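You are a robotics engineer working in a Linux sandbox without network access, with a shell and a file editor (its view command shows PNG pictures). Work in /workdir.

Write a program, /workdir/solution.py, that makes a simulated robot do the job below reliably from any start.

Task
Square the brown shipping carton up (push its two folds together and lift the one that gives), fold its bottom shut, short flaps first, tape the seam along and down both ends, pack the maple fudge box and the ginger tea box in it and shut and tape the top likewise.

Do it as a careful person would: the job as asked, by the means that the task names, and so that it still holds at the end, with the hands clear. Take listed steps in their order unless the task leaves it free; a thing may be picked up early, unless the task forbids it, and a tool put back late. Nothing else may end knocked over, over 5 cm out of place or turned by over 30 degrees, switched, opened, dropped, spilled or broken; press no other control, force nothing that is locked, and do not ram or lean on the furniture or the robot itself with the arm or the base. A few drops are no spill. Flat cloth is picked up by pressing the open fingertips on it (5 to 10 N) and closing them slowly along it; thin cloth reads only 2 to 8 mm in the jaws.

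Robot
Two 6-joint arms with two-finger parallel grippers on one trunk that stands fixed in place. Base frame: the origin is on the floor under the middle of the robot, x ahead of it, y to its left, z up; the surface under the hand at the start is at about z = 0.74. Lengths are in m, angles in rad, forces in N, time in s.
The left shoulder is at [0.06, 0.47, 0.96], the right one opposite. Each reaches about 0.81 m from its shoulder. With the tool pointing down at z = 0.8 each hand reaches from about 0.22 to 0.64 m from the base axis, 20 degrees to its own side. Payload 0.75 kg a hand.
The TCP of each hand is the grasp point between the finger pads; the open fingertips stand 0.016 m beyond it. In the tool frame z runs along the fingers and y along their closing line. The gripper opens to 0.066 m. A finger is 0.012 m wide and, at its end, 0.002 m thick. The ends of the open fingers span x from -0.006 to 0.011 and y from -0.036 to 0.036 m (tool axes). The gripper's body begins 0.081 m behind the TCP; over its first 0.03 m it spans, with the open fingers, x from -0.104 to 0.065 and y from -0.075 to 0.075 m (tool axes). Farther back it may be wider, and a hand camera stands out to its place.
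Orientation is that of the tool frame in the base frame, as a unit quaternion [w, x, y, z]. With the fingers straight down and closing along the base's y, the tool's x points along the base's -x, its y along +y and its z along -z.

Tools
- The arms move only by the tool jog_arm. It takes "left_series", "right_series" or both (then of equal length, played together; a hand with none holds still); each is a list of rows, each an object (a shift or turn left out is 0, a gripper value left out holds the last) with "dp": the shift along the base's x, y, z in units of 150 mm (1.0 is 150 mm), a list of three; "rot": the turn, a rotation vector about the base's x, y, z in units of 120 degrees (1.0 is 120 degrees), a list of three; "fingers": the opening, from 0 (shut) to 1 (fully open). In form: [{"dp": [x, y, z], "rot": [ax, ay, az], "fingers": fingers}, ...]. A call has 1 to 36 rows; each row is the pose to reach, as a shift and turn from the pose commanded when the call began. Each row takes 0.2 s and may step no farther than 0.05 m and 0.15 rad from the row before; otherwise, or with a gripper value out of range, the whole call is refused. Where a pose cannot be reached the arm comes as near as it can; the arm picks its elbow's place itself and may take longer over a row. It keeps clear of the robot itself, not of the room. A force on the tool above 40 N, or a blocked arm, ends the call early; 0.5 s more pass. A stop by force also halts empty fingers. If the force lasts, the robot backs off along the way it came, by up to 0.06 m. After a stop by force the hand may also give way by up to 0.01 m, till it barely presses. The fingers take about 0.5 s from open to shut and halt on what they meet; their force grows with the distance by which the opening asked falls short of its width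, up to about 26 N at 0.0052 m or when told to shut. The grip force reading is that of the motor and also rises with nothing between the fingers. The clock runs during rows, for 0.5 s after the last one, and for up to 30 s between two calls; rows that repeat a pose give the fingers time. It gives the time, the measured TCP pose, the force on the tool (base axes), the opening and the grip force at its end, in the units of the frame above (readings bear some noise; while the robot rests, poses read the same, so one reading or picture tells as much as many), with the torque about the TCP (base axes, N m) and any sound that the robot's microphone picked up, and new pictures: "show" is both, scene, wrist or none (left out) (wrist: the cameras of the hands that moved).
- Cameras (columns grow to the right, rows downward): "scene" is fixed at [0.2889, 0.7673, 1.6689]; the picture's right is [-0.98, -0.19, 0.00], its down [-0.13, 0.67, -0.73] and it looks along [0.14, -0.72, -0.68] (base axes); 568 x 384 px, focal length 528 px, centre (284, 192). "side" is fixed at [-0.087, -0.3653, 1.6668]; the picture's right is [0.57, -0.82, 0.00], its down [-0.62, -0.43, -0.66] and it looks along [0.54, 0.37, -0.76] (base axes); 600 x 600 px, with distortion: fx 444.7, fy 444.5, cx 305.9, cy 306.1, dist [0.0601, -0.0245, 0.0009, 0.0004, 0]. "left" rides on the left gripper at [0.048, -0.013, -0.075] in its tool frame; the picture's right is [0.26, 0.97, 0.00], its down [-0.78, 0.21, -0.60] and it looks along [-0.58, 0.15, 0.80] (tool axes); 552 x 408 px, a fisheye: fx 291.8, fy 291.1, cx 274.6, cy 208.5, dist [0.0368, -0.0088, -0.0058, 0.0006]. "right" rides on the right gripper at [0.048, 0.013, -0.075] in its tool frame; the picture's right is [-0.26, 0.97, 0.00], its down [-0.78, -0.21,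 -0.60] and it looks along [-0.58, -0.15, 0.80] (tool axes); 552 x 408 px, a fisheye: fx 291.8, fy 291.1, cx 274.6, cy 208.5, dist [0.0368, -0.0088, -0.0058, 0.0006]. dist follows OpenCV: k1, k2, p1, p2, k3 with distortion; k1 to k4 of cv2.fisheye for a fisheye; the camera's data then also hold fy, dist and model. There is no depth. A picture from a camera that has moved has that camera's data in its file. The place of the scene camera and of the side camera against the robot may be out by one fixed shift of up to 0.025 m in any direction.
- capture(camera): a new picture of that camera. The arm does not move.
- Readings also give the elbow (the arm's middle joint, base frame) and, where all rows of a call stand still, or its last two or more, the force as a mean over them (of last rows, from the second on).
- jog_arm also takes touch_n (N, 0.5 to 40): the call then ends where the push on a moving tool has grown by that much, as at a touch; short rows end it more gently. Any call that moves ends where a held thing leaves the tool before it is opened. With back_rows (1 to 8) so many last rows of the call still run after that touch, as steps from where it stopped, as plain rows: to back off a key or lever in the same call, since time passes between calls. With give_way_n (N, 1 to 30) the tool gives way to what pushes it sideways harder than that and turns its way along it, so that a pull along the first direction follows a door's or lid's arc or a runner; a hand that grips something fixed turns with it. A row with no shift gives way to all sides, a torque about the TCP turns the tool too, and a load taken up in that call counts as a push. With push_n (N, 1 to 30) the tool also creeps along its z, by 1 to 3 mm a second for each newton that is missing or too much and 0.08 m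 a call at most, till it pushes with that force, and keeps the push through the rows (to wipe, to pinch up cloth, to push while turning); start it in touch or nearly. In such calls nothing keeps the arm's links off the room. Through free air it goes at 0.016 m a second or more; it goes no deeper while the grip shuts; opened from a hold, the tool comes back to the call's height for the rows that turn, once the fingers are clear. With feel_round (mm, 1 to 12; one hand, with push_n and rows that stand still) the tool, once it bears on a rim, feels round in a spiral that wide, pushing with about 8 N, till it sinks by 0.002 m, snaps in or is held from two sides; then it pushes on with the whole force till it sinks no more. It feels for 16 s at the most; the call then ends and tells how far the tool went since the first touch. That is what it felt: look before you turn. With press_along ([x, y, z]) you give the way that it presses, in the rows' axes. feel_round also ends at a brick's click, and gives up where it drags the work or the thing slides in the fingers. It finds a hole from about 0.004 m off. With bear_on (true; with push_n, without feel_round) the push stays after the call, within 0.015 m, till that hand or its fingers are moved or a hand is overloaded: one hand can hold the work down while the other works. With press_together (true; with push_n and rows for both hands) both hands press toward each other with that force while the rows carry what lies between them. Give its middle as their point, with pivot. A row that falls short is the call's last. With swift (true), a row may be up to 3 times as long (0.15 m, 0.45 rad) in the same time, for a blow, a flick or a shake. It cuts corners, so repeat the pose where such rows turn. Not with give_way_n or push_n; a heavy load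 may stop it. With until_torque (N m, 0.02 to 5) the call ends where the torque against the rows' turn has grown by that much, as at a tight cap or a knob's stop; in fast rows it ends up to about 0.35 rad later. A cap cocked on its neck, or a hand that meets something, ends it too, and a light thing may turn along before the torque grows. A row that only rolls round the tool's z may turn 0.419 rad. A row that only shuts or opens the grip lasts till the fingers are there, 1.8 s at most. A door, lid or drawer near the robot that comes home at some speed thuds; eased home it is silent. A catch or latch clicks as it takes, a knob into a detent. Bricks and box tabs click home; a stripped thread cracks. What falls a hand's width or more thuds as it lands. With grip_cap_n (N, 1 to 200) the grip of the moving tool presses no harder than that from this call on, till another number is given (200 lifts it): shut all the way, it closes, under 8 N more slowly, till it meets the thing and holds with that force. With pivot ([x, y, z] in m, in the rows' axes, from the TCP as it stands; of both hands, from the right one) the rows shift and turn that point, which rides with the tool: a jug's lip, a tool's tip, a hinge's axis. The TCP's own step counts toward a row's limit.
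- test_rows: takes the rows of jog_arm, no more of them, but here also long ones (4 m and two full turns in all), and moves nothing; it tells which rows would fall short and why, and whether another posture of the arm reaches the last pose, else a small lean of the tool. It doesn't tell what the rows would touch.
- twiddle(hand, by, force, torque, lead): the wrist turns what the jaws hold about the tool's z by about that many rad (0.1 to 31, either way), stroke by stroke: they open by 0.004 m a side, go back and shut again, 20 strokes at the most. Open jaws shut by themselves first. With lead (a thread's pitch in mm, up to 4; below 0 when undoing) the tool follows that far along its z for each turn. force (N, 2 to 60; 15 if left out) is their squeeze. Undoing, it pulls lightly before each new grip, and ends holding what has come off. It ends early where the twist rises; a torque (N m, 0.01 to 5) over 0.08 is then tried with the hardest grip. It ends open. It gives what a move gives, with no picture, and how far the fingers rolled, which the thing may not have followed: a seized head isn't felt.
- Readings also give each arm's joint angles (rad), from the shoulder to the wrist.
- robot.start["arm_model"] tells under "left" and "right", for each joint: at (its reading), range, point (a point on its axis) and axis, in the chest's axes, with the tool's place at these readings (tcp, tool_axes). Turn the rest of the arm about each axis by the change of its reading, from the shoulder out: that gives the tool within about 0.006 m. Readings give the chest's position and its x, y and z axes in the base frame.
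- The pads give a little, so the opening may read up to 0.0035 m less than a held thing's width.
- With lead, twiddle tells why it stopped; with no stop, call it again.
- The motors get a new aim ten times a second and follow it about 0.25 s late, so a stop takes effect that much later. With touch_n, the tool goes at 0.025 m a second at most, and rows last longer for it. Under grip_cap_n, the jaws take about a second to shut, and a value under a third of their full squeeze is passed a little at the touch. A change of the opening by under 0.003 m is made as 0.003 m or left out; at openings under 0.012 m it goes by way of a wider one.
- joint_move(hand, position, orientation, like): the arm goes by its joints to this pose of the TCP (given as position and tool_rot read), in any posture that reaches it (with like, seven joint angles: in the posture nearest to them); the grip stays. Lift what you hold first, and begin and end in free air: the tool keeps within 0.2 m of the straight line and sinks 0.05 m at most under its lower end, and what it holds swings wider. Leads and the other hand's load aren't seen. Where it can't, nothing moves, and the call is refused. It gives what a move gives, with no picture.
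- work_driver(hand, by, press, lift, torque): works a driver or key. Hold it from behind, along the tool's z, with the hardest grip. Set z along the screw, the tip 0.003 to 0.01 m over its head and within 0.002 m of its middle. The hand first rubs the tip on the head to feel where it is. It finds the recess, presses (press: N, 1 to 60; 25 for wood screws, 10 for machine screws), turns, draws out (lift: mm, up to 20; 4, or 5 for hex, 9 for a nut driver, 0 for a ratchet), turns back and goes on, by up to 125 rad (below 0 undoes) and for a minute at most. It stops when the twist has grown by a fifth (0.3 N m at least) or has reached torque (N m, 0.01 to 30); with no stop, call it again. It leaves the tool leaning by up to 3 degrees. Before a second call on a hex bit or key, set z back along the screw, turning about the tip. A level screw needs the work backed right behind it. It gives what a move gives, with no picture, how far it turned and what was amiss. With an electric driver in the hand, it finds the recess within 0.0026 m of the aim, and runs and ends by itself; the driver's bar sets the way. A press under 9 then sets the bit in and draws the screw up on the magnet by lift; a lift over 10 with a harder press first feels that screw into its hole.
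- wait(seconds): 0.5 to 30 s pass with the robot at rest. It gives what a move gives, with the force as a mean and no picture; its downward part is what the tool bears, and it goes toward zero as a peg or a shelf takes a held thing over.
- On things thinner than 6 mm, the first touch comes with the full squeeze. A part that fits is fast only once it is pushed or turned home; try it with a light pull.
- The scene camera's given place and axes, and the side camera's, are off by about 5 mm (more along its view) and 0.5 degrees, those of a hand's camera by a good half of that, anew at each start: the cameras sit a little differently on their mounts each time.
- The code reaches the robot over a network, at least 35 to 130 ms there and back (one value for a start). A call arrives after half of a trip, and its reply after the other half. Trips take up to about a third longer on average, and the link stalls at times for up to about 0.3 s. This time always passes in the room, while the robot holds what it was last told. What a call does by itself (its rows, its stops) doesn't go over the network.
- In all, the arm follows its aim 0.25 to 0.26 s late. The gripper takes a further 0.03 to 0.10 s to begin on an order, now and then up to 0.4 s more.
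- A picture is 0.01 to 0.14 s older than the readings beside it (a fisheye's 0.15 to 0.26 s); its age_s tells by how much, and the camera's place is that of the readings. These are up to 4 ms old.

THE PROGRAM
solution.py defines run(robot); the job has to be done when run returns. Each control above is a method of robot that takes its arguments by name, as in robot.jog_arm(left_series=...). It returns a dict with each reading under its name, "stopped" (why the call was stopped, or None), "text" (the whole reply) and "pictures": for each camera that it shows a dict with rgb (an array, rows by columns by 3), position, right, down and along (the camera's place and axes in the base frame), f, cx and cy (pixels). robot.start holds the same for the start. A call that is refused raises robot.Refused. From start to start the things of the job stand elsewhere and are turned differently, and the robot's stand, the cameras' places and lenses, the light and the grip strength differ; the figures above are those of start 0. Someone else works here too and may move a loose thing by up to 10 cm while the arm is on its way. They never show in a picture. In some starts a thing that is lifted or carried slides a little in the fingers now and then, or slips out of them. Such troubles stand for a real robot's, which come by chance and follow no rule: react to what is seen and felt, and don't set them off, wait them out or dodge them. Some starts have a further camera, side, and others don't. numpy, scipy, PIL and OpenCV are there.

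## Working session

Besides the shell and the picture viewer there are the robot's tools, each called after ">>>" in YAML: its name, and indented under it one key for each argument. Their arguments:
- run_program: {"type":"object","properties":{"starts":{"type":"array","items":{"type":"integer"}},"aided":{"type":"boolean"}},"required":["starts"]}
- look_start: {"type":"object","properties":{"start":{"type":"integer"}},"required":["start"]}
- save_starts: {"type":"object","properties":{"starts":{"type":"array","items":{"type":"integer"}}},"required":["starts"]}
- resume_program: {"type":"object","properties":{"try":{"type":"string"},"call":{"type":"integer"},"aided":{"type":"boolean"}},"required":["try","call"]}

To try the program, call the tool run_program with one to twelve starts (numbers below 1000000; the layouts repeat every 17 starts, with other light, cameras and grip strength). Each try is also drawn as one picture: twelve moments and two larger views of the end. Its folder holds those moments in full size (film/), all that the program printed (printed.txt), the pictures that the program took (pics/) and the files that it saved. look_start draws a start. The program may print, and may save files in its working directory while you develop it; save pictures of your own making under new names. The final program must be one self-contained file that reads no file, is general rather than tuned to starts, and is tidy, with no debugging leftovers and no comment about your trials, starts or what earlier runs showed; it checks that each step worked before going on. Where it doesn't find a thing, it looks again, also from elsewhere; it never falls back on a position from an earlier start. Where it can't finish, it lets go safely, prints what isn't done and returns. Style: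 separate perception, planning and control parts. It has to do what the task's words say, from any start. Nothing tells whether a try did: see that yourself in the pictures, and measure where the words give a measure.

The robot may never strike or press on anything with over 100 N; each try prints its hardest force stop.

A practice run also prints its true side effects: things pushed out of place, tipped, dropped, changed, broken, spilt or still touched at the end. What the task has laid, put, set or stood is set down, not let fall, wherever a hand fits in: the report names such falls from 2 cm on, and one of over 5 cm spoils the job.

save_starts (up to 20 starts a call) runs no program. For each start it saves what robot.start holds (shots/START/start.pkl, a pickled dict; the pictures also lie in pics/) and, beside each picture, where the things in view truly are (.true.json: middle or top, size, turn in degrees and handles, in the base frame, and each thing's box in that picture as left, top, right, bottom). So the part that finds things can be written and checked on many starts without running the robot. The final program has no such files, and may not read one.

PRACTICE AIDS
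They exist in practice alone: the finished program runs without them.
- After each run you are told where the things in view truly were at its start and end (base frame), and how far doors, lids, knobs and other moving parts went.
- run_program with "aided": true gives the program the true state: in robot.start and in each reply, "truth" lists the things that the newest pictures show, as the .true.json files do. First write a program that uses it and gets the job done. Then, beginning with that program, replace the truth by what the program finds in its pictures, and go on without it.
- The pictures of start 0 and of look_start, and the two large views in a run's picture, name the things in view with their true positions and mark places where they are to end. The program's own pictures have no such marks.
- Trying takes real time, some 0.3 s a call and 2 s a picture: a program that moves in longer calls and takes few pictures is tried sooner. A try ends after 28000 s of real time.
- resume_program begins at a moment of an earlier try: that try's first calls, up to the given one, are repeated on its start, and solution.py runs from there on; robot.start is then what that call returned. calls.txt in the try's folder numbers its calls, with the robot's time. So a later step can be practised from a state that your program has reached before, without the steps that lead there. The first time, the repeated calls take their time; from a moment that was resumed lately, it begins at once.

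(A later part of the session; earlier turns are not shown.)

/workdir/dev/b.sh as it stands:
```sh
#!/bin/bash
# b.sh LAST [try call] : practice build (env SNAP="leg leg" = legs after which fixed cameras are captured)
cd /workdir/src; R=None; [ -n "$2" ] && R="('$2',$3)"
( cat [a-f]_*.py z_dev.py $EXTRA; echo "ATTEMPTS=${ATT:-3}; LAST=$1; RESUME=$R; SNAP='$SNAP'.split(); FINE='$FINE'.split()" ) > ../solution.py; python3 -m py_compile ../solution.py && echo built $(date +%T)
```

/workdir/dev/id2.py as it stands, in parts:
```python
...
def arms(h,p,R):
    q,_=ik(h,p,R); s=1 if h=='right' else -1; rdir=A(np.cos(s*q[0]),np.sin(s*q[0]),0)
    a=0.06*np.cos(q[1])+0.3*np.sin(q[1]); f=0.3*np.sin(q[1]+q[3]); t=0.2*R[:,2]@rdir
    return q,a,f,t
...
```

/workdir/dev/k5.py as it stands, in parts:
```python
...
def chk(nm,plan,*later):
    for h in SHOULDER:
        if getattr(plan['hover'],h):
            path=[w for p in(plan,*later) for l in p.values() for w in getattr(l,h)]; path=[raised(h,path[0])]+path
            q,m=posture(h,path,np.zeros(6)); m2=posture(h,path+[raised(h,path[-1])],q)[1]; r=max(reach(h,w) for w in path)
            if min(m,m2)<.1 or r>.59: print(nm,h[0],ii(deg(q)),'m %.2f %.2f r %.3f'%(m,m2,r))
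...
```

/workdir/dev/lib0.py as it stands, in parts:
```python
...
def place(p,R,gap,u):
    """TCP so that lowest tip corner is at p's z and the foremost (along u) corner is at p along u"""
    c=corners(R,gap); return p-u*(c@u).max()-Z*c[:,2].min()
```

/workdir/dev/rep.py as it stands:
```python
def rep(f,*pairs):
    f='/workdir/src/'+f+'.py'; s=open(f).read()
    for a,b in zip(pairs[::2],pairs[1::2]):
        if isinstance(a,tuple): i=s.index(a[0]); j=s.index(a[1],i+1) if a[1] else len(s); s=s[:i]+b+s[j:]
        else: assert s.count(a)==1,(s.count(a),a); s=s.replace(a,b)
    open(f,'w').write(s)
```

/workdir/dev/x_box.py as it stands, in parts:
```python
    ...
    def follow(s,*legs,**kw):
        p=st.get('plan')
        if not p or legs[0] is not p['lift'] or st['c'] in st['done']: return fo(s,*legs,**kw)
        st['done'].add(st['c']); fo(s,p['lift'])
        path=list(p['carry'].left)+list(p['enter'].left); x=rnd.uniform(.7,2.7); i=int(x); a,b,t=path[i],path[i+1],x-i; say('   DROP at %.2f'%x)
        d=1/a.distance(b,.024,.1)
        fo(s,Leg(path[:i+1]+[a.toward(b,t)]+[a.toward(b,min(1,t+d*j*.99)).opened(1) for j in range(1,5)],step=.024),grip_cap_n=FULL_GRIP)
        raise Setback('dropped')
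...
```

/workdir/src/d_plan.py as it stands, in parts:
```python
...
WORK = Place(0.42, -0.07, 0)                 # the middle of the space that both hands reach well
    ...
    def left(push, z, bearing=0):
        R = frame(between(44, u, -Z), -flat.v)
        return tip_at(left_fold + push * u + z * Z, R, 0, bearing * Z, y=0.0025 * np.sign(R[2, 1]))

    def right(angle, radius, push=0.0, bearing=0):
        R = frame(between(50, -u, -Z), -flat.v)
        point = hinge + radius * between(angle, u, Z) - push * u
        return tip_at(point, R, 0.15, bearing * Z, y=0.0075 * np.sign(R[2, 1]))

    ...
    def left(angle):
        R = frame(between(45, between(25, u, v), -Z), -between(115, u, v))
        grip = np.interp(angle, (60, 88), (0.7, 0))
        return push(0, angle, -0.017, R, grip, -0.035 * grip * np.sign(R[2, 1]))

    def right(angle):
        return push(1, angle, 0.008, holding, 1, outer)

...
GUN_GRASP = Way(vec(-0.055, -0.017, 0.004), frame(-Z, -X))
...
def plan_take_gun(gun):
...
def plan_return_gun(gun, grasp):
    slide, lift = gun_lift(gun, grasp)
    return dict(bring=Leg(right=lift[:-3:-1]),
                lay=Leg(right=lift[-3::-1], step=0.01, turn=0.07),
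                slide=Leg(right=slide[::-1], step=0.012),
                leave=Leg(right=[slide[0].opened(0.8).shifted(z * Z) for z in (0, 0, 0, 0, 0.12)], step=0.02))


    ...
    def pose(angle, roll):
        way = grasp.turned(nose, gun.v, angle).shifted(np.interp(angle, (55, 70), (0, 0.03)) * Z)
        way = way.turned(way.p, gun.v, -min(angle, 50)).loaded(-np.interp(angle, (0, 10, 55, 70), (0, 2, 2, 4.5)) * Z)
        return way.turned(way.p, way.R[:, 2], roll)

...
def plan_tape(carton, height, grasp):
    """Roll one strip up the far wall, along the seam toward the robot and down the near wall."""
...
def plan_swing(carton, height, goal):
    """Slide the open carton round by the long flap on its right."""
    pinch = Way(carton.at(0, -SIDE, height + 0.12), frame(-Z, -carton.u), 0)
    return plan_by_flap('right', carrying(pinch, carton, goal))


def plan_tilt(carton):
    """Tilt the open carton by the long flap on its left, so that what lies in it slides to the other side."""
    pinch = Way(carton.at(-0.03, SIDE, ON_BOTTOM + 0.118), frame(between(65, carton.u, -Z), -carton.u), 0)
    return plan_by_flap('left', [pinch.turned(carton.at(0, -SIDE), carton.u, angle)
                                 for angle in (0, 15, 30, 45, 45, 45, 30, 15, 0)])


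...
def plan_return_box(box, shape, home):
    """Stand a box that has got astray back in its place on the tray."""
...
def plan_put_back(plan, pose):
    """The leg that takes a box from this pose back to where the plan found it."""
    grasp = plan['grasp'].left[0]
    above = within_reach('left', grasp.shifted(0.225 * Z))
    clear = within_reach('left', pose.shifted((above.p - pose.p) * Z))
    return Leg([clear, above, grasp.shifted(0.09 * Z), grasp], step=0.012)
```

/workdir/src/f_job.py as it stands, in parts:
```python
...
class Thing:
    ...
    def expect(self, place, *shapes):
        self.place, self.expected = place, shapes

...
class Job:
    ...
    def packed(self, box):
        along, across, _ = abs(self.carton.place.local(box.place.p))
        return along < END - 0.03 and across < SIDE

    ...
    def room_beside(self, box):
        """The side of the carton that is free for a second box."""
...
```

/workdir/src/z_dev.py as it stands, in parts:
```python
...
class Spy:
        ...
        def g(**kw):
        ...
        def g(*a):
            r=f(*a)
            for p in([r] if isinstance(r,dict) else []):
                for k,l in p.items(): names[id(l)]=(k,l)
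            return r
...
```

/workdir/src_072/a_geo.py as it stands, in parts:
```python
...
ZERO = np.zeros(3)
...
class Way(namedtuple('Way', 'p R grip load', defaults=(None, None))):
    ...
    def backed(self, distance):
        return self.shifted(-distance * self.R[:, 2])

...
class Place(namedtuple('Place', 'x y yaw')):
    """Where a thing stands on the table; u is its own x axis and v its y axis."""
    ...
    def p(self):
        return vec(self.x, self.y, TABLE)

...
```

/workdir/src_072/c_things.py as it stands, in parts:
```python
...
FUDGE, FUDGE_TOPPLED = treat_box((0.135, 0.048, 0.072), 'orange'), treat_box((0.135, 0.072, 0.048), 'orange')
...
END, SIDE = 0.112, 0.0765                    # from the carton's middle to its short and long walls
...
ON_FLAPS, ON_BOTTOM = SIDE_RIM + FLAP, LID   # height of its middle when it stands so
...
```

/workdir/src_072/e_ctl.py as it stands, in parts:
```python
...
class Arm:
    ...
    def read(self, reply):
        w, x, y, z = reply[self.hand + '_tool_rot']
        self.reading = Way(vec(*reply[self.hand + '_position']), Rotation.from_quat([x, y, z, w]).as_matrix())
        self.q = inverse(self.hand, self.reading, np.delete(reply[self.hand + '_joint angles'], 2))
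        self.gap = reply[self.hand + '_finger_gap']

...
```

```bash
cd /workdir; sed -n 300,600p src/d_plan.py
```

```text
    """The slide to where the wrist has room, then the roll over the gun's lower edge until it hangs."""
    free = Place(min(gun.x, 0.46), np.clip(gun.y, -0.53, -0.42), np.clip(gun.yaw, -25, -3))
    rolled = [gun_grip(free, grasp).turned(free.at(0, -0.05), free.u, angle).shifted(z * Z).loaded(-weight * Z)
              for angle, z, weight in ((0, 0, 0), (20, 0, 2), (40, 0, 2), (62, 0.002, 2.5), (70, 0.03, 4), (85, 0.08, 5))]
    hanging = gun_pose(grasp, free.at(0.08, 0, CARRIED), -free.u, 45)
    return carrying(gun_grip(gun, grasp), gun, free), rolled + [hanging]


def plan_take_gun(gun):
    slide, lift = gun_lift(gun, GUN_GRASP)
    return dict(hover=Leg(right=[slide[0].opened(0.8).shifted(0.06 * Z)], settle=2),
                grasp=Leg(right=[slide[0].opened(0.8)] + slide[:1] * 5, step=0.012),
                slide=Leg(right=slide, step=0.012),
                lift=Leg(right=lift[:-1], step=0.012, turn=0.07),
                hang=Leg(right=lift[-1:]))


def plan_return_gun(gun, grasp):
    slide, lift = gun_lift(gun, grasp)
    return dict(bring=Leg(right=lift[:-3:-1]),
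                lay=Leg(right=lift[-3::-1], step=0.01, turn=0.07),
                slide=Leg(right=slide[::-1], step=0.012),
                leave=Leg(right=[slide[0].opened(0.8).shifted(z * Z) for z in (0, 0, 0, 0, 0.12)], step=0.02))


def handle_grips(gun, shape):
    """The two ways to take the handle from above, however the gun lies or stands."""
    centre, _, R = shape.blocks[0]
    return [Way(gun.world(centre + 0.02 * R[:, 0]) + 0.004 * Z, frame(-Z, along), 0, ZERO) for along in (gun.u, -gun.u)]


def plan_by_handle(gun, shape, path):
    """Take the handle in the way that suits the wrist on `path(grip)`, follow that and let go."""
    def leant_off_carton(way):
        return within_reach('right', way.turned(way.p, X, np.interp(WORK.y - way.p[1], (0.14, 0.22), (20, 0))))

    paths = [[leant_off_carton(way) for way in path(grip)] for grip in handle_grips(gun, shape)]
    ways = max(paths, key=lambda ways: posture('right', ways, 0)[1])
    loose, above = ways[-1].opened(0.8), Way(ways[-1].p + 0.16 * Z, frame(-Z, ways[-1].R[:, 0]), 0.8)
    return dict(hover=Leg(right=[ways[0].opened(1).backed(0.06)], settle=2),
                grasp=Leg(right=[ways[0].opened(1)] + ways[:1] * 5, step=0.012),
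                move=Leg(right=ways, step=0.012),
                leave=Leg(right=[loose] * 4 + [loose.backed(0.07), above], step=0.015))


def plan_slide_gun(gun, shape, goal):
    """Slide a gun out from the carton's side and on to the goal, and turn it there as far as the wrist goes."""
    there = goal._replace(yaw=gun.yaw)
    route = gun, gun._replace(y=goal.y), there, there.moved(0, 0, np.clip(wrap(goal.yaw - gun.yaw), -125, 125))
    return plan_by_handle(gun, shape, lambda grip: [way for start, end in zip(route, route[1:])
                                                    for way in carrying(carried(grip, gun, start), start, end)])


def plan_topple_gun(gun, shape):
    """Tip a gun that stands on edge over onto its plate."""
    plate = gun.R @ -shape.blocks[0].R[:, 2]
    pivot, axis = gun.p + 0.024 * plate, np.cross(Z, plate)
    return plan_by_handle(gun, shape, lambda grip: [grip.turned(pivot, axis, angle) for angle in range(0, 56, 11)])


def plan_draw_gun(gun, shape):
    """Press on the roll of a gun that is too far off to be grasped, and draw it nearer."""
    top = gun.at(0, 0, 0.109) if shape in GUNS_ON_EDGE else gun.at(0.03, 0, 0.053)
    out = unit((top - SHOULDER['right']) * (1, 1, 0))
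    R = within_reach('right', tip_at(top + 0.02 * out, frame(-Z, -out))).R
    return plan_stroke('right', tip_at(top, R, 0.4, ZERO), 8 * Z, -0.15 * out)


def plan_flip_gun(gun):
    """Raise an upturned gun by its butt until it hangs, turn it round and lay it on its other side."""
    grasp, nose = Way(gun.at(-0.134, 0.017, 0.024), frame(between(50, gun.u, -Z), -Z), 0, ZERO), gun.at(0.15, 0, 0.003)

    def pose(angle, roll):
        way = grasp.turned(nose, gun.v, angle).shifted(np.interp(angle, (55, 70), (0, 0.03)) * Z)
        way = way.turned(way.p, gun.v, -min(angle, 50)).loaded(-np.interp(angle, (0, 10, 55, 70), (0, 2, 2, 4.5)) * Z)
        return way.turned(way.p, way.R[:, 2], roll)

    arc, laid = range(0, 91, 10), pose(1, 180).opened(0.8)
    return dict(hover=Leg(right=[grasp.opened(1).backed(0.06)], settle=2),
                grasp=Leg(right=[grasp.opened(1)] + [grasp] * 5, step=0.012),
                lift=Leg(right=[pose(angle, 0) for angle in arc], step=0.014),
                turn=Leg(right=[pose(90, 90), pose(90, 180)]),
                lay=Leg(right=[pose(angle, 180) for angle in arc[:0:-1]] + [laid.opened(0)], step=0.012),
                leave=Leg(right=[laid] * 4 + [laid.backed(0.06)], step=0.02))


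def plan_fetch_gun(gun, shape, home):
    """The next thing to do for a gun that is astray."""
    flipping, toppling = Place(0.43, -0.45, 60), Place(np.clip(home.x, 0.42, 0.48), -0.47, -10)
    goal = {GUN: home, GUN_UPTURNED: flipping}.get(shape, toppling)
    if reach('right', handle_grips(gun, shape)[0]) > 0.635:
        return plan_draw_gun(gun, shape)
    if shape is GUN or not gun.near(goal, 0.035, 15):
        return plan_slide_gun(gun, shape, goal)
    return plan_flip_gun(gun) if shape is GUN_UPTURNED else plan_topple_gun(gun, shape)


def plan_close_seam(carton, height):
    """The open left hand wedges both long flaps down at the seam's near end."""
    R = frame(between(50, carton.u, -Z), -Z)

    def press(z, grip, force):
        return tip_at(carton.at(-0.075, 0, height + LID + z), R, grip, force * Z, x=0.005)

    down = press(0.001, 0.45, 13)
    return dict(hover=Leg([press(0.07, 1, 0)], settle=1),
                press=Leg([press(0.045, 1, 0), press(0.02, 1, 8), press(0.008, 0.8, 11), down], step=0.006),
                leave=Leg([down.shifted(d).loaded() for d in (ZERO, 0.04 * Z, 0.04 * Z, 0.05 * Z + 0.2 * carton.v)],
                          step=0.015))


def plan_steady(carton, height):
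    """The left hand holds the carton down beside the taped seam."""
    R = frame(between(45, between(20, -carton.v, carton.u), -Z), Z)
    touch = tip_at(carton.at(0.03, 0.04, height + LID), R, 1, ZERO, x=-0.002)
    return dict(hover=Leg([touch.shifted(0.05 * Z + 0.12 * carton.v), touch.shifted(0.05 * Z),
                           touch.shifted(0.015 * Z)], settle=1),
                press=Leg([touch, touch.loaded(10 * Z)], step=0.004),
                leave=Leg([touch, touch.shifted(0.05 * Z), touch.shifted(0.05 * Z + 0.1 * carton.v)]))


def plan_tape(carton, height, grasp):
    """Roll one strip up the far wall, along the seam toward the robot and down the near wall."""
    d = -carton.u
    wedge = plan_close_seam(carton, height)['press'].left[-1]
    steady = plan_steady(carton, height)['press'].left[-1]

    def roller(x, z, lean, force=ZERO, pry=0):
        return gun_pose(grasp, carton.at(END + 0.002 - x, 0, height + LID + z), d, lean, force, pry)

    def leg(*right, left=(), step=0.004, turn=0.05, settle=0):
        return Leg(left, right, step, turn, settle)

    far, far_pry, near, near_pry = 13, 20, 61, -18
    tail, low, aside = -0.047, CARRIED - height - LID, -0.14 * carton.v
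    return dict(
        bring=leg(roller(-0.005, low, 35).shifted(1.2 * aside), roller(-0.03, tail, far).shifted(aside),
                  step=0.026, turn=0.1),
        behind=leg(roller(-0.032, tail, far).shifted(aside / 2), roller(-0.023, tail, far), step=0.015, settle=2),
        far_press=leg(roller(-0.012, tail, far, -3 * d), roller(-0.012, tail, far, -6 * d, far_pry),
                      left=[wedge, wedge.loaded(13 * Z + 3 * d)], step=0.003),
        far_wall=leg(roller(-0.012, -0.007, far, -6 * d, far_pry)),
        far_ease=leg(roller(-0.012, -0.007, far, -2.5 * d), left=[wedge]),
        far_edge=leg(roller(-0.012, 0.027, far, -1.5 * d), roller(0.016, 0.025, far), roller(0.016, 0.012, far, 6 * Z),
                     roller(0.03, 0.012, 10, 7 * Z)),
        first_half=leg(roller(0.1, 0.012, 3, 7 * Z), step=0.005),
        second_half=leg(roller(0.18, 0.012, 25, 7 * Z), roller(0.21, 0.012, 40, 7 * Z), step=0.008, turn=0.1),
        near_edge=leg(roller(0.222, 0.012, 42, 7 * Z), roller(0.24, 0.012, 45, 6 * Z),
                      roller(0.25, -0.002, 52, Z), roller(0.243, -0.015, near, d), turn=0.1),
        near_press=leg(roller(0.24, -0.015, near, 2 * d), roller(0.24, -0.015, near, 6 * d, near_pry),
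                       left=[steady.loaded(10 * Z - 2 * d)]),
        near_wall=leg(roller(0.24, tail, near, 6 * d, near_pry)),
        near_ease=leg(roller(0.243, tail + 0.003, near - 5), left=[steady]),
        tear=leg(roller(0.26, -0.05, 25), roller(0.29, -0.05, 10), roller(0.29, 0.06, 10), step=0.015, turn=0.1),
        leave=leg(roller(0.17, 0.04, 10).shifted(aside), roller(0.08, low, 20).shifted(1.6 * aside), step=0.02))


def plan_abandon_strip(pose, carton, height, grasp):
    """The leg that takes the gun far enough off the carton to tear the tape, from any pose along the strip."""
    clear = gun_pose(grasp, carton.at(0, -0.2, height + LID + 0.085), -carton.u, 10)
    return Leg(right=[pose.shifted(0.09 * Z).loaded(-GUN_WEIGHT * Z), clear], step=0.015)


def plan_turn_over(carton, goal):
    """Squeeze the long walls between both open hands, lift, roll half a turn and set the carton down."""
    start, top, end = carton.at(0, 0, ON_FLAPS + 0.002), carton.at(0, 0, 0.21), goal.at(0, 0, ON_BOTTOM - 0.002)

    def hand(side, middle, roll, pitch=0, gap=0.0, force=7):
        out = side * carton.v
        R = rot(side * carton.u * rad(pitch)) @ rot(-carton.v * rad(roll)) @ frame(-out, Z)
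        return tip_at(middle + (SIDE + BOARD / 2 + gap) * out, R, 1, force * out, x=TIP[0] - pitch / 4000)

    def leg(*stages, **pace):
        return Leg([hand(1, *stage) for stage in stages], [hand(-1, *stage) for stage in stages], **pace)

    return dict(hover=leg((start, 0, 0, 0.04, 0), settle=2),
                squeeze=leg((start, 0, 0, 0, 0), (start, 0), step=0.006),
                lift=leg((start + 0.03 * Z, 0), (top, 0), step=0.01),
                roll=leg((top, 90), (top, 180)),
                lower=leg((end + 0.06 * Z, 180), step=0.01),
                land=leg((end - 0.002 * Z, 180, 20), (end, 180, 20, 0, 0), step=0.005),
                leave=leg((end, 180, 20, 0.02, 0), (end + 0.18 * Z, 180, 30, 0.04, 0), step=0.02))


def plan_by_flap(hand, path):
    """Pinch an upright flap at the path's first pose, and move the carton by it."""
    def leg(*ways, **pace):
        return Leg(**{hand: ways}, **pace)

    return dict(hover=leg(path[0].opened(0.6).shifted(0.05 * Z), settle=1),
                pinch=leg(path[0].opened(0.6), *path[:1] * 4, step=0.012),
                move=leg(*path, step=0.012),
                leave=leg(*[path[-1].opened(0.5).shifted(z * Z) for z in (0, 0, 0, 0.05)], step=0.012))


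def plan_swing(carton, height, goal):
    """Slide the open carton round by the long flap on its right."""
    pinch = Way(carton.at(0, -SIDE, height + 0.12), frame(-Z, -carton.u), 0)
    return plan_by_flap('right', carrying(pinch, carton, goal))


def plan_tilt(carton):
    """Tilt the open carton by the long flap on its left, so that what lies in it slides to the other side."""
    pinch = Way(carton.at(-0.03, SIDE, ON_BOTTOM + 0.118), frame(between(65, carton.u, -Z), -carton.u), 0)
    return plan_by_flap('left', [pinch.turned(carton.at(0, -SIDE), carton.u, angle)
                                 for angle in (0, 15, 30, 45, 45, 45, 30, 15, 0)])


def plan_push_aside(carton, distance):
    """Push the packed carton to the right, low on its wall, with both fingertips."""
    touch = tip_at(carton.at(0, SIDE + BOARD / 2, 0.04), frame(between(40, -carton.v, -Z), -Z), 1, ZERO, x=-0.001)
    return plan_stroke('left', touch, 2 * carton.v, -distance * carton.v)


def plan_right_box(box, shape):
    """Press a toppled box near the top edge on its own y side, and draw it up over the edge below."""
    _, wide, high = 2 * shape.blocks[0].half
    out, pivot = box.v, box.at(0, wide / 2, 0.003)

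    def at(tilt, lean, press=0, pull=0):
        point = pivot + high * between(tilt, Z, out) - 0.011 * between(tilt, out, -Z)
        R = within_reach('left', tip_at(point, frame(-between(lean, Z, out), out))).R
        return tip_at(point, R, 0.7, press * Z - pull * out, x=0)

    free = within_reach('left', at(80, 30).shifted(0.02 * out + 0.015 * Z))
    return dict(hover=Leg([at(0, -8).opened(1).shifted(0.05 * Z)], settle=2),
                press=Leg([at(0, -8), at(0, -8, 6)], step=0.008),
                tip=Leg([at(0, -8, 6, 2.5), at(12, -3, 6, 1), at(25, 8, 5), at(40, 20, 3.5, -1), at(55, 28, 2.5, -1),
                         at(70, 30), free], step=0.002, turn=0.04),
                leave=Leg([within_reach('left', free.shifted(0.08 * Z))], step=0.015))


def righting_place(box, tray, other):
    """The toppled box's place with its y axis toward the side that has more room."""
    def room(place):
        landing = np.array([place.at(x, 0.085) for x in (-0.06, 0, 0.06)])
        off_other = (abs(other.local(landing))[:, :2] - (0.068, 0.026)).max(1).min()
        inside_rim = (TRAY.blocks[0].half - abs(tray.local(landing)))[:, :2].min()
        return 2 * min(off_other, 0.06) + min(inside_rim, 0)

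    return max(box, box.moved(0, 0, 180), key=room)


def free_side(box, shape, carton):
    """The side of the carton (1 or -1) that a box in it leaves free, or 0 if it lies across the middle."""
    corners = shape.blocks[0].half * grid((-1, 1), (-1, 1), 0)
    across = carton.local(box.world(corners))[:, 1]
    return int(across.max() < 0.007) - int(across.min() > -0.007)


def plan_take_box(box, shape):
    """Take a box by its top."""
    box = facing(box, -45)
    grasp = Way(box.at(0, 0, 2 * shape.blocks[0].half[2] + 0.008), frame(-Z, -box.u), 0)
    return dict(hover=Leg([grasp.opened(1).shifted(0.05 * Z)], settle=2),
                lower=Leg([grasp.opened(1)], step=0.012, settle=1),
                grasp=Leg([grasp] * 7),
                lift=Leg([grasp.shifted(0.015 * Z)] * 2, step=0.008))


def plan_return_box(box, shape, home):
    """Stand a box that has got astray back in its place on the tray."""
    take = plan_take_box(box, shape)
    grasp, stood = take['grasp'].left[0], plan_take_box(home, shape)['grasp'].left[0]
    return dict(take, carry=Leg([grasp.shifted(0.09 * Z)], step=0.024),
                enter=Leg([stood.shifted(0.09 * Z)], settle=1),
                stand=Leg([stood], step=0.008),
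                leave=Leg([stood.opened(1)] * 4 + [stood.opened(1).shifted(0.06 * Z)], step=0.015))


def plan_pack(box, shape, carton, side):
    """Stand a box beside a long wall of the carton, the hand leaning away from that wall's flap."""
    take, (_, wide, tall) = plan_take_box(box, shape), 2 * shape.blocks[0].half
    grasp, floor = take['grasp'].left[0], carton.at(0, side * 0.032, 2 * BOARD)
    stood = Way(floor + (tall + 0.004) * Z, frame(-Z, -carton.u), 0)
    stood = stood.turned(floor - side * 0.025 * carton.v, side * carton.u, 10)
    over = stood.turned(stood.p, -carton.v, 20).shifted(0.23 * Z - 0.01 * carton.u)
    released = stood.shifted(0.002 * Z).opened((wide + 0.008) / OPENING)
    return dict(take, carry=Leg([grasp.shifted(0.09 * Z), within_reach('left', grasp.shifted(0.225 * Z)), over],
                                step=0.024),
                enter=Leg([stood.turned(stood.p, -carton.v, 12).shifted(0.1 * Z)], step=0.018, settle=1),
                stand=Leg([stood.shifted(0.002 * Z)], step=0.008),
                leave=Leg([released] * 4 + [within_reach('left', released.shifted(0.135 * Z))], step=0.015))


def plan_put_back(plan, pose):
    """The leg that takes a box from this pose back to where the plan found it."""
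    grasp = plan['grasp'].left[0]
    above = within_reach('left', grasp.shifted(0.225 * Z))
    clear = within_reach('left', pose.shifted((above.p - pose.p) * Z))
    return Leg([clear, above, grasp.shifted(0.09 * Z), grasp], step=0.012)
```

```bash
cd /workdir; cat src/z_dev.py dev/x_box.py dev/sum.sh dev/rep.py; cat dev/k5.py
```

```text
# ---------------- practice harness (not part of the final program) ----------------
import pickle, time, sys, traceback, copy
_log=open('log.txt','w')
def say(*a): _log.write(' '.join(map(str,a))+'\n'); _log.flush()
ii=lambda v:'('+','.join(str(int(round(x))) for x in v)+')'
mm=lambda v:ii(1000*np.asarray(v))
class Spy:
    def __init__(s,r): s.__dict__.update(r=r,n=0,T={},fresh=set(),t=0,start=r.start,Refused=r.Refused,pics=open('views.pkl','wb'),npic=0,job=None)
    def __getattr__(s,k):
        def g(**kw):
            r=getattr(s.r,k)(**kw); s.n+=1; s.t=r.get('time',s.t)
            if k in('jog_arm','joint_move'): s.fresh=set()
            for t in r.get('truth') or []: nm=t['name'].replace('brown shipping carton ',''); s.T[nm]=t; s.fresh.add(nm)
            if k=='capture' and kw['camera'] in SHOULDER:
                h=kw['camera']; p=dict(r['pictures'][h]); p['rgb']=cv2.imencode('.png',p['rgb'])[1]
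                pickle.dump((s.n,h,(lambda a:(tuple(a.reading),a.q,a.gap))(s.job.rig.arms[h]),p,s.job.rig.arms[h].calibration.values,dict(s.T)),s.pics); s.pics.flush()
            ex=[l for l in r['text'].split('\n') if not l.startswith(('left_','right_','chest','time','right joints','left joints','stops so far'))]
            if ex and k!='capture': say('    !',s.n,' | '.join(ex)[:160])
            s.last=r; return r
        return g
def plain(o):
    if isinstance(o,Place): return ('P',tuple(o))
    if isinstance(o,Way): return ('W',tuple(o))
    if isinstance(o,Block): return ('B',tuple(o))
    if isinstance(o,Form): return ('F',tuple(o))
    for k in('FLAT','TRAY','FUDGE','TEA','GUN','LEAFLET','GUN_UPTURNED','TEA_TOPPLED','FUDGE_TOPPLED',*['GUNS_ON_EDGE[%d]'%i for i in range(len(GUNS_ON_EDGE))]):
        if o is eval(k): return ('G',k)
    if isinstance(o,(Thing,Shape,Arm,Calibration)): return ('O',type(o).__name__,{k:plain(v) for k,v in o.__dict__.items()})
    if isinstance(o,(list,tuple)): return ('L',[plain(v) for v in o])
    return ('V',o)
def unplain(o):
    if o[0]=='O': x=object.__new__(globals()[o[1]]); x.__dict__.update({k:unplain(v) for k,v in o[2].items()}); return x
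    return {'P':lambda v:Place(*v),'W':lambda v:Way(*v),'B':lambda v:Block(*v),'F':lambda v:Form(*v),'G':eval,'L':lambda v:[unplain(i) for i in v],'V':lambda v:v}[o[0]](o[1])
def cstate(S):
    T=S.T
    try:
        o=(vec(*T['front bottom flap']['pivot'])+T['front top flap']['pivot'])/2; u=vec(*T['back wall']['pivot'])-T['left wall']['pivot']; f=lambda k:T[k]['now'] if k in T else -99
        old=sum(k not in S.fresh for k in('front bottom flap','front top flap','back wall','left wall'))
        S.prev,last=S.__dict__.get('cur'),None; S.cur='C%s az%.0f w%d b%s t%s%s'%(mm((o+T['back wall']['centre'])/2),azimuth(u),f('left wall'),*[ii([f(k+e) for k in('left','right','front','back')]) for e in(' bottom flap',' top flap')],'?' if old>2 else ''); return '' if S.cur.strip('?')==(S.prev or '').strip('?') else S.cur.replace('(0,0,0,0)','')
    except KeyError: return ''
def spy_on(S):
    names={}; G=globals()
    def named(f):
        def g(*a):
            r=f(*a)
            for p in([r] if isinstance(r,dict) else []):
                for k,l in p.items(): names[id(l)]=(k,l)
            return r
        return g
    for k in [k for k in G if k.startswith('plan_')]: G[k]=named(G[k])
    fo=Rig.follow
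    def follow(self,*legs,**kw):
        t=''
        for l in legs:
            nm=S.leg=names.get(id(l),('',))[0]
            try: t+=fo(self,l,**kw)
            finally:
                if nm:
                    if nm in SNAP: S.capture(camera='scene'); S.capture(camera='side') if 'side' in S.start['pictures'] else 0
                    g=S.T.get('red tape gun'); a=self.right; sl=''
                    if g and 'red tape gun' in S.fresh and 'right' in S.job.held and a.gap>.018:
                        Gm=a.pose.R@GUN_GRASP.R.T; sl='slip'+mm(Gm.T@(vec(*g['centre'])-a.pose.p)+GUN_GRASP.p)+mm(GUN_GRASP.p-S.job.grasp.p)+'%.1f'%deg(rotvec(S.job.seat.R@GUN_GRASP.R.T)[1])
                    if nm!='hover': say('   ',S.n,nm,*['%s%sg%.1f'%(a.hand[0],mm(a.pose.p-a.aim.p),1e3*a.gap) for a,p in zip((self.left,self.right),l) if p],cstate(S),sl,*['F%s%.0f'%(h[0],norm(S.last[h+'_force'])) for h in SHOULDER if norm(S.last.get(h+'_force',0))>35])
        return t
    jg=Rig._jog; jf=open('joints.pkl','wb')
    def jog(self,arms,rows,**kw):
        k=dict(f.split(':') for f in FINE).get(S.__dict__.get('leg',''))
        if k and len(rows)>int(k):
            t=''
            for i in range(0,len(rows),int(k)):
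                t+=jog(self,arms,rows[i:i+int(k)],**kw); say('      .',S.n,i,*['%s%s e%sg%.1f'%(a.hand[0],mm(a.pose.p+a.pose.R@TIP),mm(a.reading.p-a.command.p),1e3*a.gap) for a in arms],cstate(S))
                if S.leg in SNAP: S.capture(camera='scene')
            return t
        t=jg(self,arms,rows,**kw)
        for a in arms: pickle.dump((S.n,S.__dict__.get('leg',''),a.hand,inverse(a.hand,a.command,a.q),a.q,a.travel,a.load,a._give(),a.gap,a.trim,len(rows)),jf)
        jf.flush(); return t
    Rig._jog=jog; Rig.follow=follow; lo=locate; po=posture; ag=agreement; rf=refine
    def loc(views,shape,guess,span,turn):
        s=lo(views,shape,guess,span,turn)
        S.seen.append((s,span))
        if shape.colour=='white': told(s,span)
        return s
    S.seen=[]; fi=Job.search
    def find(self,*a):
        S.seen=[]
        try: return fi(self,*a)
        finally: S.seen and told(*max(S.seen,key=lambda x:x[0].score))
    Job.search=find
    def told(s,span):
        shape=s.shape; say('  see','w%d'%shape.form.wall if shape.form else '',S.n,shape.colour,'%.2f'%span,mm(s.place[:2]),'%.1f s%.2f'%(s.place.yaw,s.score),cstate(S) if shape.colour=='brown' else ['edge']*(shape in GUNS_ON_EDGE)+['over']*(shape in(GUN_UPTURNED,TEA_TOPPLED,FUDGE_TOPPLED))+[(mm(t['centre']),t['yaw'],t.get('tilt')) for k,t in S.T.items() if dict(green='tray',red='gun',orange='fudge',purple='tea box',white='leaf')[shape.colour] in k])
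        return s
    def pos(hand,path,near):
        q,m=po(hand,path,near); r=max(reach(hand,w) for w in path)
        if m<.05 or r>.603: say('  posture',hand,ii(deg(q)),'margin %.2f reach %.3f'%(m,r))
        return q,m
    def ref(views,shape,place):
        p=rf(views,shape,place)
        if sys._getframe(1).f_code.co_name=='still_there': say('   approach',S.n,mm(p.p-place.p)[:-3]+')','%.1f'%(p.yaw-place.yaw),ii([100*ag(v,shape,p) for v in views]))
        return p
    def meas(f):
        def g(views,seen,**a):
            s=f(views,seen,**a); say('   meas',mm(s.place[:2]),'%.1f s%.2f w%d'%(s.place.yaw,s.score,s.shape.form.wall),ii(s.shape.form.flaps)); return s
        return g
    tc=tape_cover
    def tcov(*a): r=tc(*a); 0<r<1 and say('   cover %.2f'%r); return r
    tl=tail_cover
    def tlcov(*a): r=tl(*a); say('   tail',S.n,'%d %.1f'%(a[3],r)); return r
    G.update(tail_cover=tlcov)
    def prn(t): say('SETBACK',S.n,t); S.capture(camera='scene')
    G.update(measure_walls=meas(measure_walls),measure_flaps=meas(measure_flaps),tape_cover=tcov,print=prn)
    G.update(locate=loc,posture=pos,refine=ref)
def run(robot):
    S=Spy(robot); spy_on(S); job=S.job=Job(S); first=0; out=open('state.pkl','wb')
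    if RESUME:
        f=open('/workdir/runs/%s/state.pkl'%RESUME[0],'rb')
        while S.n<RESUME[1]: S.n,first,st,arms,S.T=pickle.load(f)
        job.__dict__.update({k:unplain(v) for k,v in st.items()})
        for h in arms: job.rig.arms[h].__dict__.update(unplain(arms[h]).__dict__); job.rig.arms[h].read(robot.start)
    for i,(name,step) in list(enumerate(job.steps()))[first:]:
        pickle.dump((S.n,i,{k:plain(v) for k,v in job.__dict__.items() if k!='rig'},{h:plain(a) for h,a in job.rig.arms.items()},S.T),out); out.flush()
        say('STEP',i,name,'call',S.n,'t %.0f cpu %.0f'%(S.t,time.process_time()))
        if i>LAST: break
        try:
            if not job.attempt(name,step): say('FAIL'); break
        except Exception as e: say('FAIL',traceback.format_exc()[-700:]); S.capture(camera='scene'); break
        if i==0:
            for a in job.rig.arms.values(): say('  cal',ii(10*deg(a.calibration.joints)),mm(a.calibration.values[6:]))
    say('END t %.0f'%S.t)

# practice only: let each box fall once, somewhere along its way into the carton
_steps=Job.steps
def drop_steps(self):
    rig=self.rig; rnd=np.random.default_rng(int(abs(rig.left.reading.p[0])*1e6)); G=globals(); pp=G['plan_pack']; fo=Rig.follow; st=dict(done=set())
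    def pack(box,shape,*a): st['plan'],st['c']=pp(box,shape,*a),shape.colour; return st['plan']
    def follow(s,*legs,**kw):
        p=st.get('plan')
        if not p or legs[0] is not p['lift'] or st['c'] in st['done']: return fo(s,*legs,**kw)
        st['done'].add(st['c']); fo(s,p['lift'])
        path=list(p['carry'].left)+list(p['enter'].left); x=rnd.uniform(.7,2.7); i=int(x); a,b,t=path[i],path[i+1],x-i; say('   DROP at %.2f'%x)
        d=1/a.distance(b,.024,.1)
        fo(s,Leg(path[:i+1]+[a.toward(b,t)]+[a.toward(b,min(1,t+d*j*.99)).opened(1) for j in range(1,5)],step=.024),grip_cap_n=FULL_GRIP)
        raise Setback('dropped')
    G['plan_pack']=pack; Rig.follow=follow
    return _steps(self)
Job.steps=drop_steps
#!/bin/bash
# sum.sh [tail lines] [regex of lines to keep] : short digest of each try of the last run
cd /workdir/runs; p=$(ls -d */ | tail -1 | cut -d_ -f1); date +%T
for d in ${p}_*; do echo "== $d $(grep STEP $d/log.txt | tail -1)"; grep -E "${2:-posture|stopped|thud|out of reach|SETBACK}" $d/log.txt | cut -c1-170; if grep -q FAIL $d/log.txt; then echo ..; tail -${1:-6} $d/log.txt | sed 's/ b(90,90,90,90)//' | cut -c1-170; fi; done
def rep(f,*pairs):
    f='/workdir/src/'+f+'.py'; s=open(f).read()
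    for a,b in zip(pairs[::2],pairs[1::2]):
        if isinstance(a,tuple): i=s.index(a[0]); j=s.index(a[1],i+1) if a[1] else len(s); s=s[:i]+b+s[j:]
        else: assert s.count(a)==1,(s.count(a),a); s=s.replace(a,b)
    open(f,'w').write(s)
exec(open('off.py').read())
def chk(nm,plan,*later):
    for h in SHOULDER:
        if getattr(plan['hover'],h):
            path=[w for p in(plan,*later) for l in p.values() for w in getattr(l,h)]; path=[raised(h,path[0])]+path
            q,m=posture(h,path,np.zeros(6)); m2=posture(h,path+[raised(h,path[-1])],q)[1]; r=max(reach(h,w) for w in path)
            if min(m,m2)<.1 or r>.59: print(nm,h[0],ii(deg(q)),'m %.2f %.2f r %.3f'%(m,m2,r))
if __name__=='__main__':
  for x,y in((.39,-.175),(.43,-.175),(.43,-.015),(.39,-.04)):
    chk(f'sq{x,y}',plan_square(Place(x,y,-90))); chk(f'st{x,y}',plan_stand(Place(x,y,-90),90,Place(min(x,.41),-.06,-90))); chk('drag',plan_drag(Place(x,y,-70),Place(x,y,-90)))
  for x in(.40,.435):
    st=Place(x,-.075,-4); pk=WORK.moved(-.02,.09,-90)
    for H,c in((ON_FLAPS,Place(min(x,.42),-.055,-90)),(ON_BOTTOM,pk)):
        k=f'{x},{H:.2f}'; chk('short'+k,plan_short_flaps(c,H)); chk('first'+k,plan_first_long_flap(c,H,0,st)); chk('second'+k,plan_second_long_flap(c,H)); chk('crease'+k,plan_crease(st,H,40)); chk('wedge',plan_close_seam(st,H)); chk('steady',plan_steady(st,H))
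        for g in(Place(.34,-.45,0),Place(.51,-.55,-24),Place(.51,-.42,4),Place(.48,-.62,10),Place(.33,-.62,10)): chk(f'gun{k}{g[:]}',plan_take_gun(g),plan_tape(st,H,GUN_GRASP),plan_return_gun(g,GUN_GRASP))
    chk('turn',plan_turn_over(st,st)); chk('swing',plan_swing(st,ON_BOTTOM,pk)); chk('aside',plan_push_aside(st,.11))
  for b in(Place(.52,.4,40),Place(.4,.5,-130)):
    for s in(1,-1): chk('pack',plan_pack(b,FUDGE,pk,s))
  for g in(Place(.677,-.337,103),Place(.55,-.3,-170),Place(.4,-.7,-90),Place(.3,-.4,60)): chk(f'fetch{g[:]}',plan_fetch_gun(g,Place(.45,-.5,0)))
  for t in(Place(.582,.15,64),Place(.68,.1,20),Place(.335,.209,8),Place(.49,.07,-76),Place(.55,.14,31),Place(.515,.125,-48),Place(.58,.07,0)):
    g=Place(.46,.39,t.yaw); chk(f'tray{t[:]}',plan_tray_slide(t,g)); chk(f'trayback{t[:]}',plan_tray_slide(g,t))
```

```bash
cd /workdir/runs; grep -h -A2 "left the tool" 06[5-9]*/log.txt 07*/log.txt | cut -c1-150 | head -50; cat ../src/a_geo.py | sed -n 1,140p
```

```text
    ! 376 stopped in row 5 (left hand): the held thing left the tool; the commanded pose is now the measured one
    376 carry l(0,0,0)g39.7  
SETBACK 376 Setback while trying to pack the ginger tea box: a move ended early (stopped in row 5 (left hand): the held thing left the tool; the comma
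  see w90 386 brown 0.03 (404,7) -97.3 s0.54 
   cover 0.00
--
    ! 531 heard: snap, thud | stopped in row 15 (right hand): the held thing left the tool; the commanded pose is now the measured one
    531 leave r(0,0,0)g0.0  
  see w90 541 brown 0.03 (432,-64) -7.5 s0.62 C(432,-64,792) az172 w87 b(90,90,90,90) t(89,89,53,53)
--
    ! 293 heard: thud | stopped in row 5 (right hand): the held thing left the tool; the commanded pose is now the measured one
    293 bring r(0,0,0)g0.0  
SETBACK 293 Setback while trying to tape the bottom: a move ended early (stopped in row 5 (right hand): the held thing left the tool; the commanded po
  see w90 304 brown 0.03 (416,-67) -2.9 s0.58 
   cover 1.00
--
    ! 314 stopped in row 6 (left hand): the held thing left the tool; the commanded pose is now the measured one
    314 carry l(0,0,0)g30.8  
SETBACK 314 Setback while trying to pack the maple fudge box: a move ended early (stopped in row 6 (left hand): the held thing left the tool; the comm
  see w90 323 brown 0.03 (404,20) -89.5 s0.57 
   meas (404,20) -89.5 s0.57 w90 (0,0,0,0)
--
    ! 458 heard: thud | stopped in row 8 (right hand): the held thing left the tool; the commanded pose is now the measured one
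    458 bring r(0,0,0)g0.0  
SETBACK 458 Setback while trying to tape the top: a move ended early (stopped in row 8 (right hand): the held thing left the tool; the commanded pose 
  see w90 469 brown 0.03 (436,-73) -5.6 s0.72 C(435,-78,792) az174 w90 b(90,90,90,90) t(87,87,52,52)
   meas (436,-73) -5.6 s0.71 w90 (88,88,52,52)
--
    ! 246 heard: thud | stopped in row 20 (right hand): the held thing left the tool; the commanded pose is now the measured one
    246 behind r(0,0,0)g0.0 C(429,-66,866) az-4 w88 b(90,90,89,90) t(0,0,2,0) 
SETBACK 246 Setback while trying to tape the bottom: a move ended early (stopped in row 20 (right hand): the held thing left the tool; the commanded p
  see w90 257 brown 0.03 (431,-70) -4.0 s0.67 C(431,-72,866) az-3 w88 b(88,88,52,52) t(0,0,2,0)
   meas (431,-69) -4.0 s0.68 w90 (88,88,54,52)
--
    ! 261 heard: thud | stopped in row 18 (right hand): the held thing left the tool; the commanded pose is now the measured one
    261 leave r(0,0,0)g0.0  
SETBACK 261 Setback while trying to tape the bottom: a move ended early (stopped in row 18 (right hand): the held thing left the tool; the commanded p
  see w90 271 brown 0.03 (425,-70) -4.7 s0.62 
   meas (425,-70) -4.6 s0.62 w90 (90,90,90,90)
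--
    ! 348 stopped in row 4 (left hand): the held thing left the tool; the commanded pose is now the measured one
SETBACK 348 Setback while trying to pack the maple fudge box: a move ended early (stopped in row 4 (left hand): the held thing left the tool; the comm
  see w90 358 brown 0.03 (402,27) -90.2 s0.58 
   meas (402,27) -90.1 s0.58 w90 (0,0,0,0)
--
    ! 366 stopped in row 3 (left hand): the held thing left the tool; the commanded pose is now the measured one
SETBACK 366 Setback while trying to pack the maple fudge box: a move ended early (stopped in row 3 (left hand): the held thing left the tool; the comm
  see w90 376 brown 0.03 (401,28) -89.8 s0.56 
   meas (401,28) -89.7 s0.57 w90 (0,0,0,2)
"""Erect a flat shipping carton, tape its bottom, pack two boxes in it and tape its top.

Parts: geometry, perception (edge models fitted to the hand cameras' pictures),
planning (waypoints from what was seen), control (soft-arm motion) and the job itself.
Lengths are in m and forces in N; angles are in degrees, except joints and rotation vectors.
"""
import re
from collections import namedtuple
from contextlib import suppress

import cv2
import numpy as np
from numpy import degrees as deg, radians as rad
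from numpy.linalg import norm
from scipy.optimize import least_squares
from scipy.spatial.transform import Rotation

# =====================================================================================
# Geometry
# =====================================================================================

X, Y, Z = np.eye(3)
ZERO = np.zeros(3)


def vec(*values):
    return np.array(values, float)


def unit(v):
    return np.asarray(v, float) / norm(v)


def between(angle, u, v):
    """The direction `angle` degrees from u toward v."""
    return u * np.cos(rad(angle)) + v * np.sin(rad(angle))


def heading(angle):
    return between(angle, X, Y)


def azimuth(v):
    return deg(np.arctan2(v[1], v[0]))


def wrap(angle, period=360.0):
    return (angle + period / 2) % period - period / 2


def rot(v):
    return Rotation.from_rotvec(v).as_matrix()


def rotvec(R):
    return Rotation.from_matrix(R).as_rotvec()


def rot_y(a):
    c, s = np.cos(a), np.sin(a)
    return np.array([[c, 0, s], [0, 1, 0], [-s, 0, c]])


def rot_z(a):
    c, s = np.cos(a), np.sin(a)
    return np.array([[c, -s, 0], [s, c, 0], [0, 0, 1]])


def frame(z, x):
    """Axes with the given z and with x as near as possible to the given one."""
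    z = unit(z)
    x = unit(x - z * (x @ z))
    return np.c_[x, np.cross(z, x), z]


class Way(namedtuple('Way', 'p R grip load', defaults=(None, None))):
    """A tool pose, with the opening (0..1) and the load expected on the tool; None keeps the last."""

    def shifted(self, d):
        return self._replace(p=self.p + d)

    def turned(self, about, axis, angle):
        Q = rot(axis * rad(angle))
        return self._replace(p=about + Q @ (self.p - about), R=Q @ self.R)

    def backed(self, distance):
        return self.shifted(-distance * self.R[:, 2])

    def opened(self, grip):
        return self._replace(grip=grip)

    def loaded(self, load=ZERO):
        return self._replace(load=load)

    def toward(self, other, t):
        R = rot(t * rotvec(other.R @ self.R.T)) @ self.R
        return other._replace(p=self.p + t * (other.p - self.p), R=R)

    def distance(self, other, step, turn):
        """How many steps of that length or turn lie between the poses."""
        return max(norm(other.p - self.p) / step, norm(rotvec(other.R @ self.R.T)) / turn)


class Place(namedtuple('Place', 'x y yaw')):
    """Where a thing stands on the table; u is its own x axis and v its y axis."""

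    @property
    def p(self):
        return vec(self.x, self.y, TABLE)

    @property
    def R(self):
        return rot_z(rad(self.yaw))

    @property
    def u(self):
        return heading(self.yaw)

    @property
    def v(self):
        return heading(self.yaw + 90)

    def at(self, x, y, z=0.0):
        return self.p + self.R @ vec(x, y, z)

    def world(self, points):
        return points @ self.R.T + self.p

    def local(self, points):
        return (points - self.p) @ self.R

    def moved(self, x, y, turn=0.0):
        """The place reached by a shift along its own axes and a turn."""
        return Place(*self.at(x, y)[:2], self.yaw + turn)

    def toward(self, other, t):
        return Place(*(np.array(self) + t * (np.array(other) - self)))

    def near(self, other, distance, angle):
        return norm(self.p - other.p) < distance and abs(wrap(self.yaw - other.yaw)) < angle
```

```bash
cd /workdir/dev; cat > p.py <<'EOF'
from rep import rep
rep('f_job',
"""

class Thing:""","""
# A thing in a hand: the opening at which it was taken, and how to set it down.
Hold = namedtuple('Hold', 'thing gap put_down')


class Thing:""",
"""        self.held = {}                           # for a hand that carries a thing: the thing, and how to set it down
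""","""        self.held = {}
""",
"""        self.seat, self.felt, self.held['right'] = GUN_GRASP, ZERO, (self.gun, self.abandon_strip)
""","""        self.seat, self.felt = GUN_GRASP, ZERO
        self.held['right'] = Hold(self.gun, self.rig.right.gap, self.abandon_strip)
""",
"""self.held['left'] = box, lambda: rig.follow(plan_put_back(plan, rig.left.pose))""",
"""self.held['left'] = Hold(box, rig.left.gap, lambda: rig.follow(plan_put_back(plan, rig.left.pose)))""",
"""side = self.room_beside(other) if self.packed(other) else 1""","""side = 1 if box is self.fudge else self.room_beside(other)""",
("            arm = self.rig.arms[hand]\n            thing, put_down","            with suppress(Setback):\n                self.rig.withdraw"),
"""            arm, hold = self.rig.arms[hand], self.held.get(hand)
            for _ in range(2):
                if hand in self.held and arm.gap > hold.gap - 0.004:
                    with suppress(Setback):
                        hold.put_down()
                        break
            if self.held.pop(hand, None):
                hold.thing.expect(Place(*arm.pose.backed(-0.05).p[:2], hold.thing.place.yaw))
""",
"except Setback as setback:\n                print","except (Setback, ValueError, IndexError, cv2.error) as setback:\n                print")
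EOF
PYTHONPATH=. python3 p.py
cat > k8.py <<'EOF'
__name__='x'
exec(open('k5.py').read())
for x in(.40,.435):
  for y in(-.075,-.055):
    st=Place(x,y,-4)
    for H in(ON_FLAPS,ON_BOTTOM):
        for g in(Place(.34,-.45,0),Place(.51,-.55,-24)): chk(f'gun{x,y,H}{g[:]}',plan_take_gun(g),plan_tape(st,H,GUN_GRASP),plan_return_gun(g,GUN_GRASP))
pk=PACKING
chk('tilt',plan_tilt(pk))
for b in(Place(.45,.15,40),Place(.35,.2,-130),Place(.55,.1,0)):
    chk('ret',plan_return_box(b,FUDGE,Place(.48,.4,20))); chk('sw',plan_swing(pk,ON_BOTTOM,pk._replace(y=max(b.y-END-.18,WORK.y-.14))))
EOF
python3 k8.py; ATT=4 EXTRA=../dev/x_box.py ./b.sh 9
```

```text
gun(0.4, -0.075, 0.126)(0.34, -0.45, 0) r (1,-25,120,0,85,1) m 0.09 0.09 r 0.511
gun(0.4, -0.075, 0.126)(0.51, -0.55, -24) r (-11,8,86,0,86,13) m 0.09 0.09 r 0.511
gun(0.4, -0.075, 0.052250000000000005)(0.34, -0.45, 0) r (1,-25,120,0,85,1) m 0.06 0.06 r 0.490
gun(0.4, -0.075, 0.052250000000000005)(0.51, -0.55, -24) r (-11,8,86,0,86,13) m 0.06 0.06 r 0.490
gun(0.4, -0.055, 0.126)(0.34, -0.45, 0) r (1,-25,120,0,85,1) m 0.07 0.07 r 0.518
gun(0.4, -0.055, 0.126)(0.51, -0.55, -24) r (-11,8,86,0,86,13) m 0.07 0.07 r 0.518
gun(0.4, -0.055, 0.052250000000000005)(0.34, -0.45, 0) r (1,-25,120,0,85,1) m 0.04 0.04 r 0.498
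gun(0.4, -0.055, 0.052250000000000005)(0.51, -0.55, -24) r (-11,8,86,0,86,13) m 0.04 0.04 r 0.498
sw r (62,33,47,0,100,152) m 0.40 0.40 r 0.592
sw r (62,33,47,0,100,152) m 0.40 0.40 r 0.592
ret l (37,33,47,0,100,37) m 0.00 0.00 r 0.632
sw r (62,33,47,0,100,152) m 0.40 0.40 r 0.592
built 08:32:17
```

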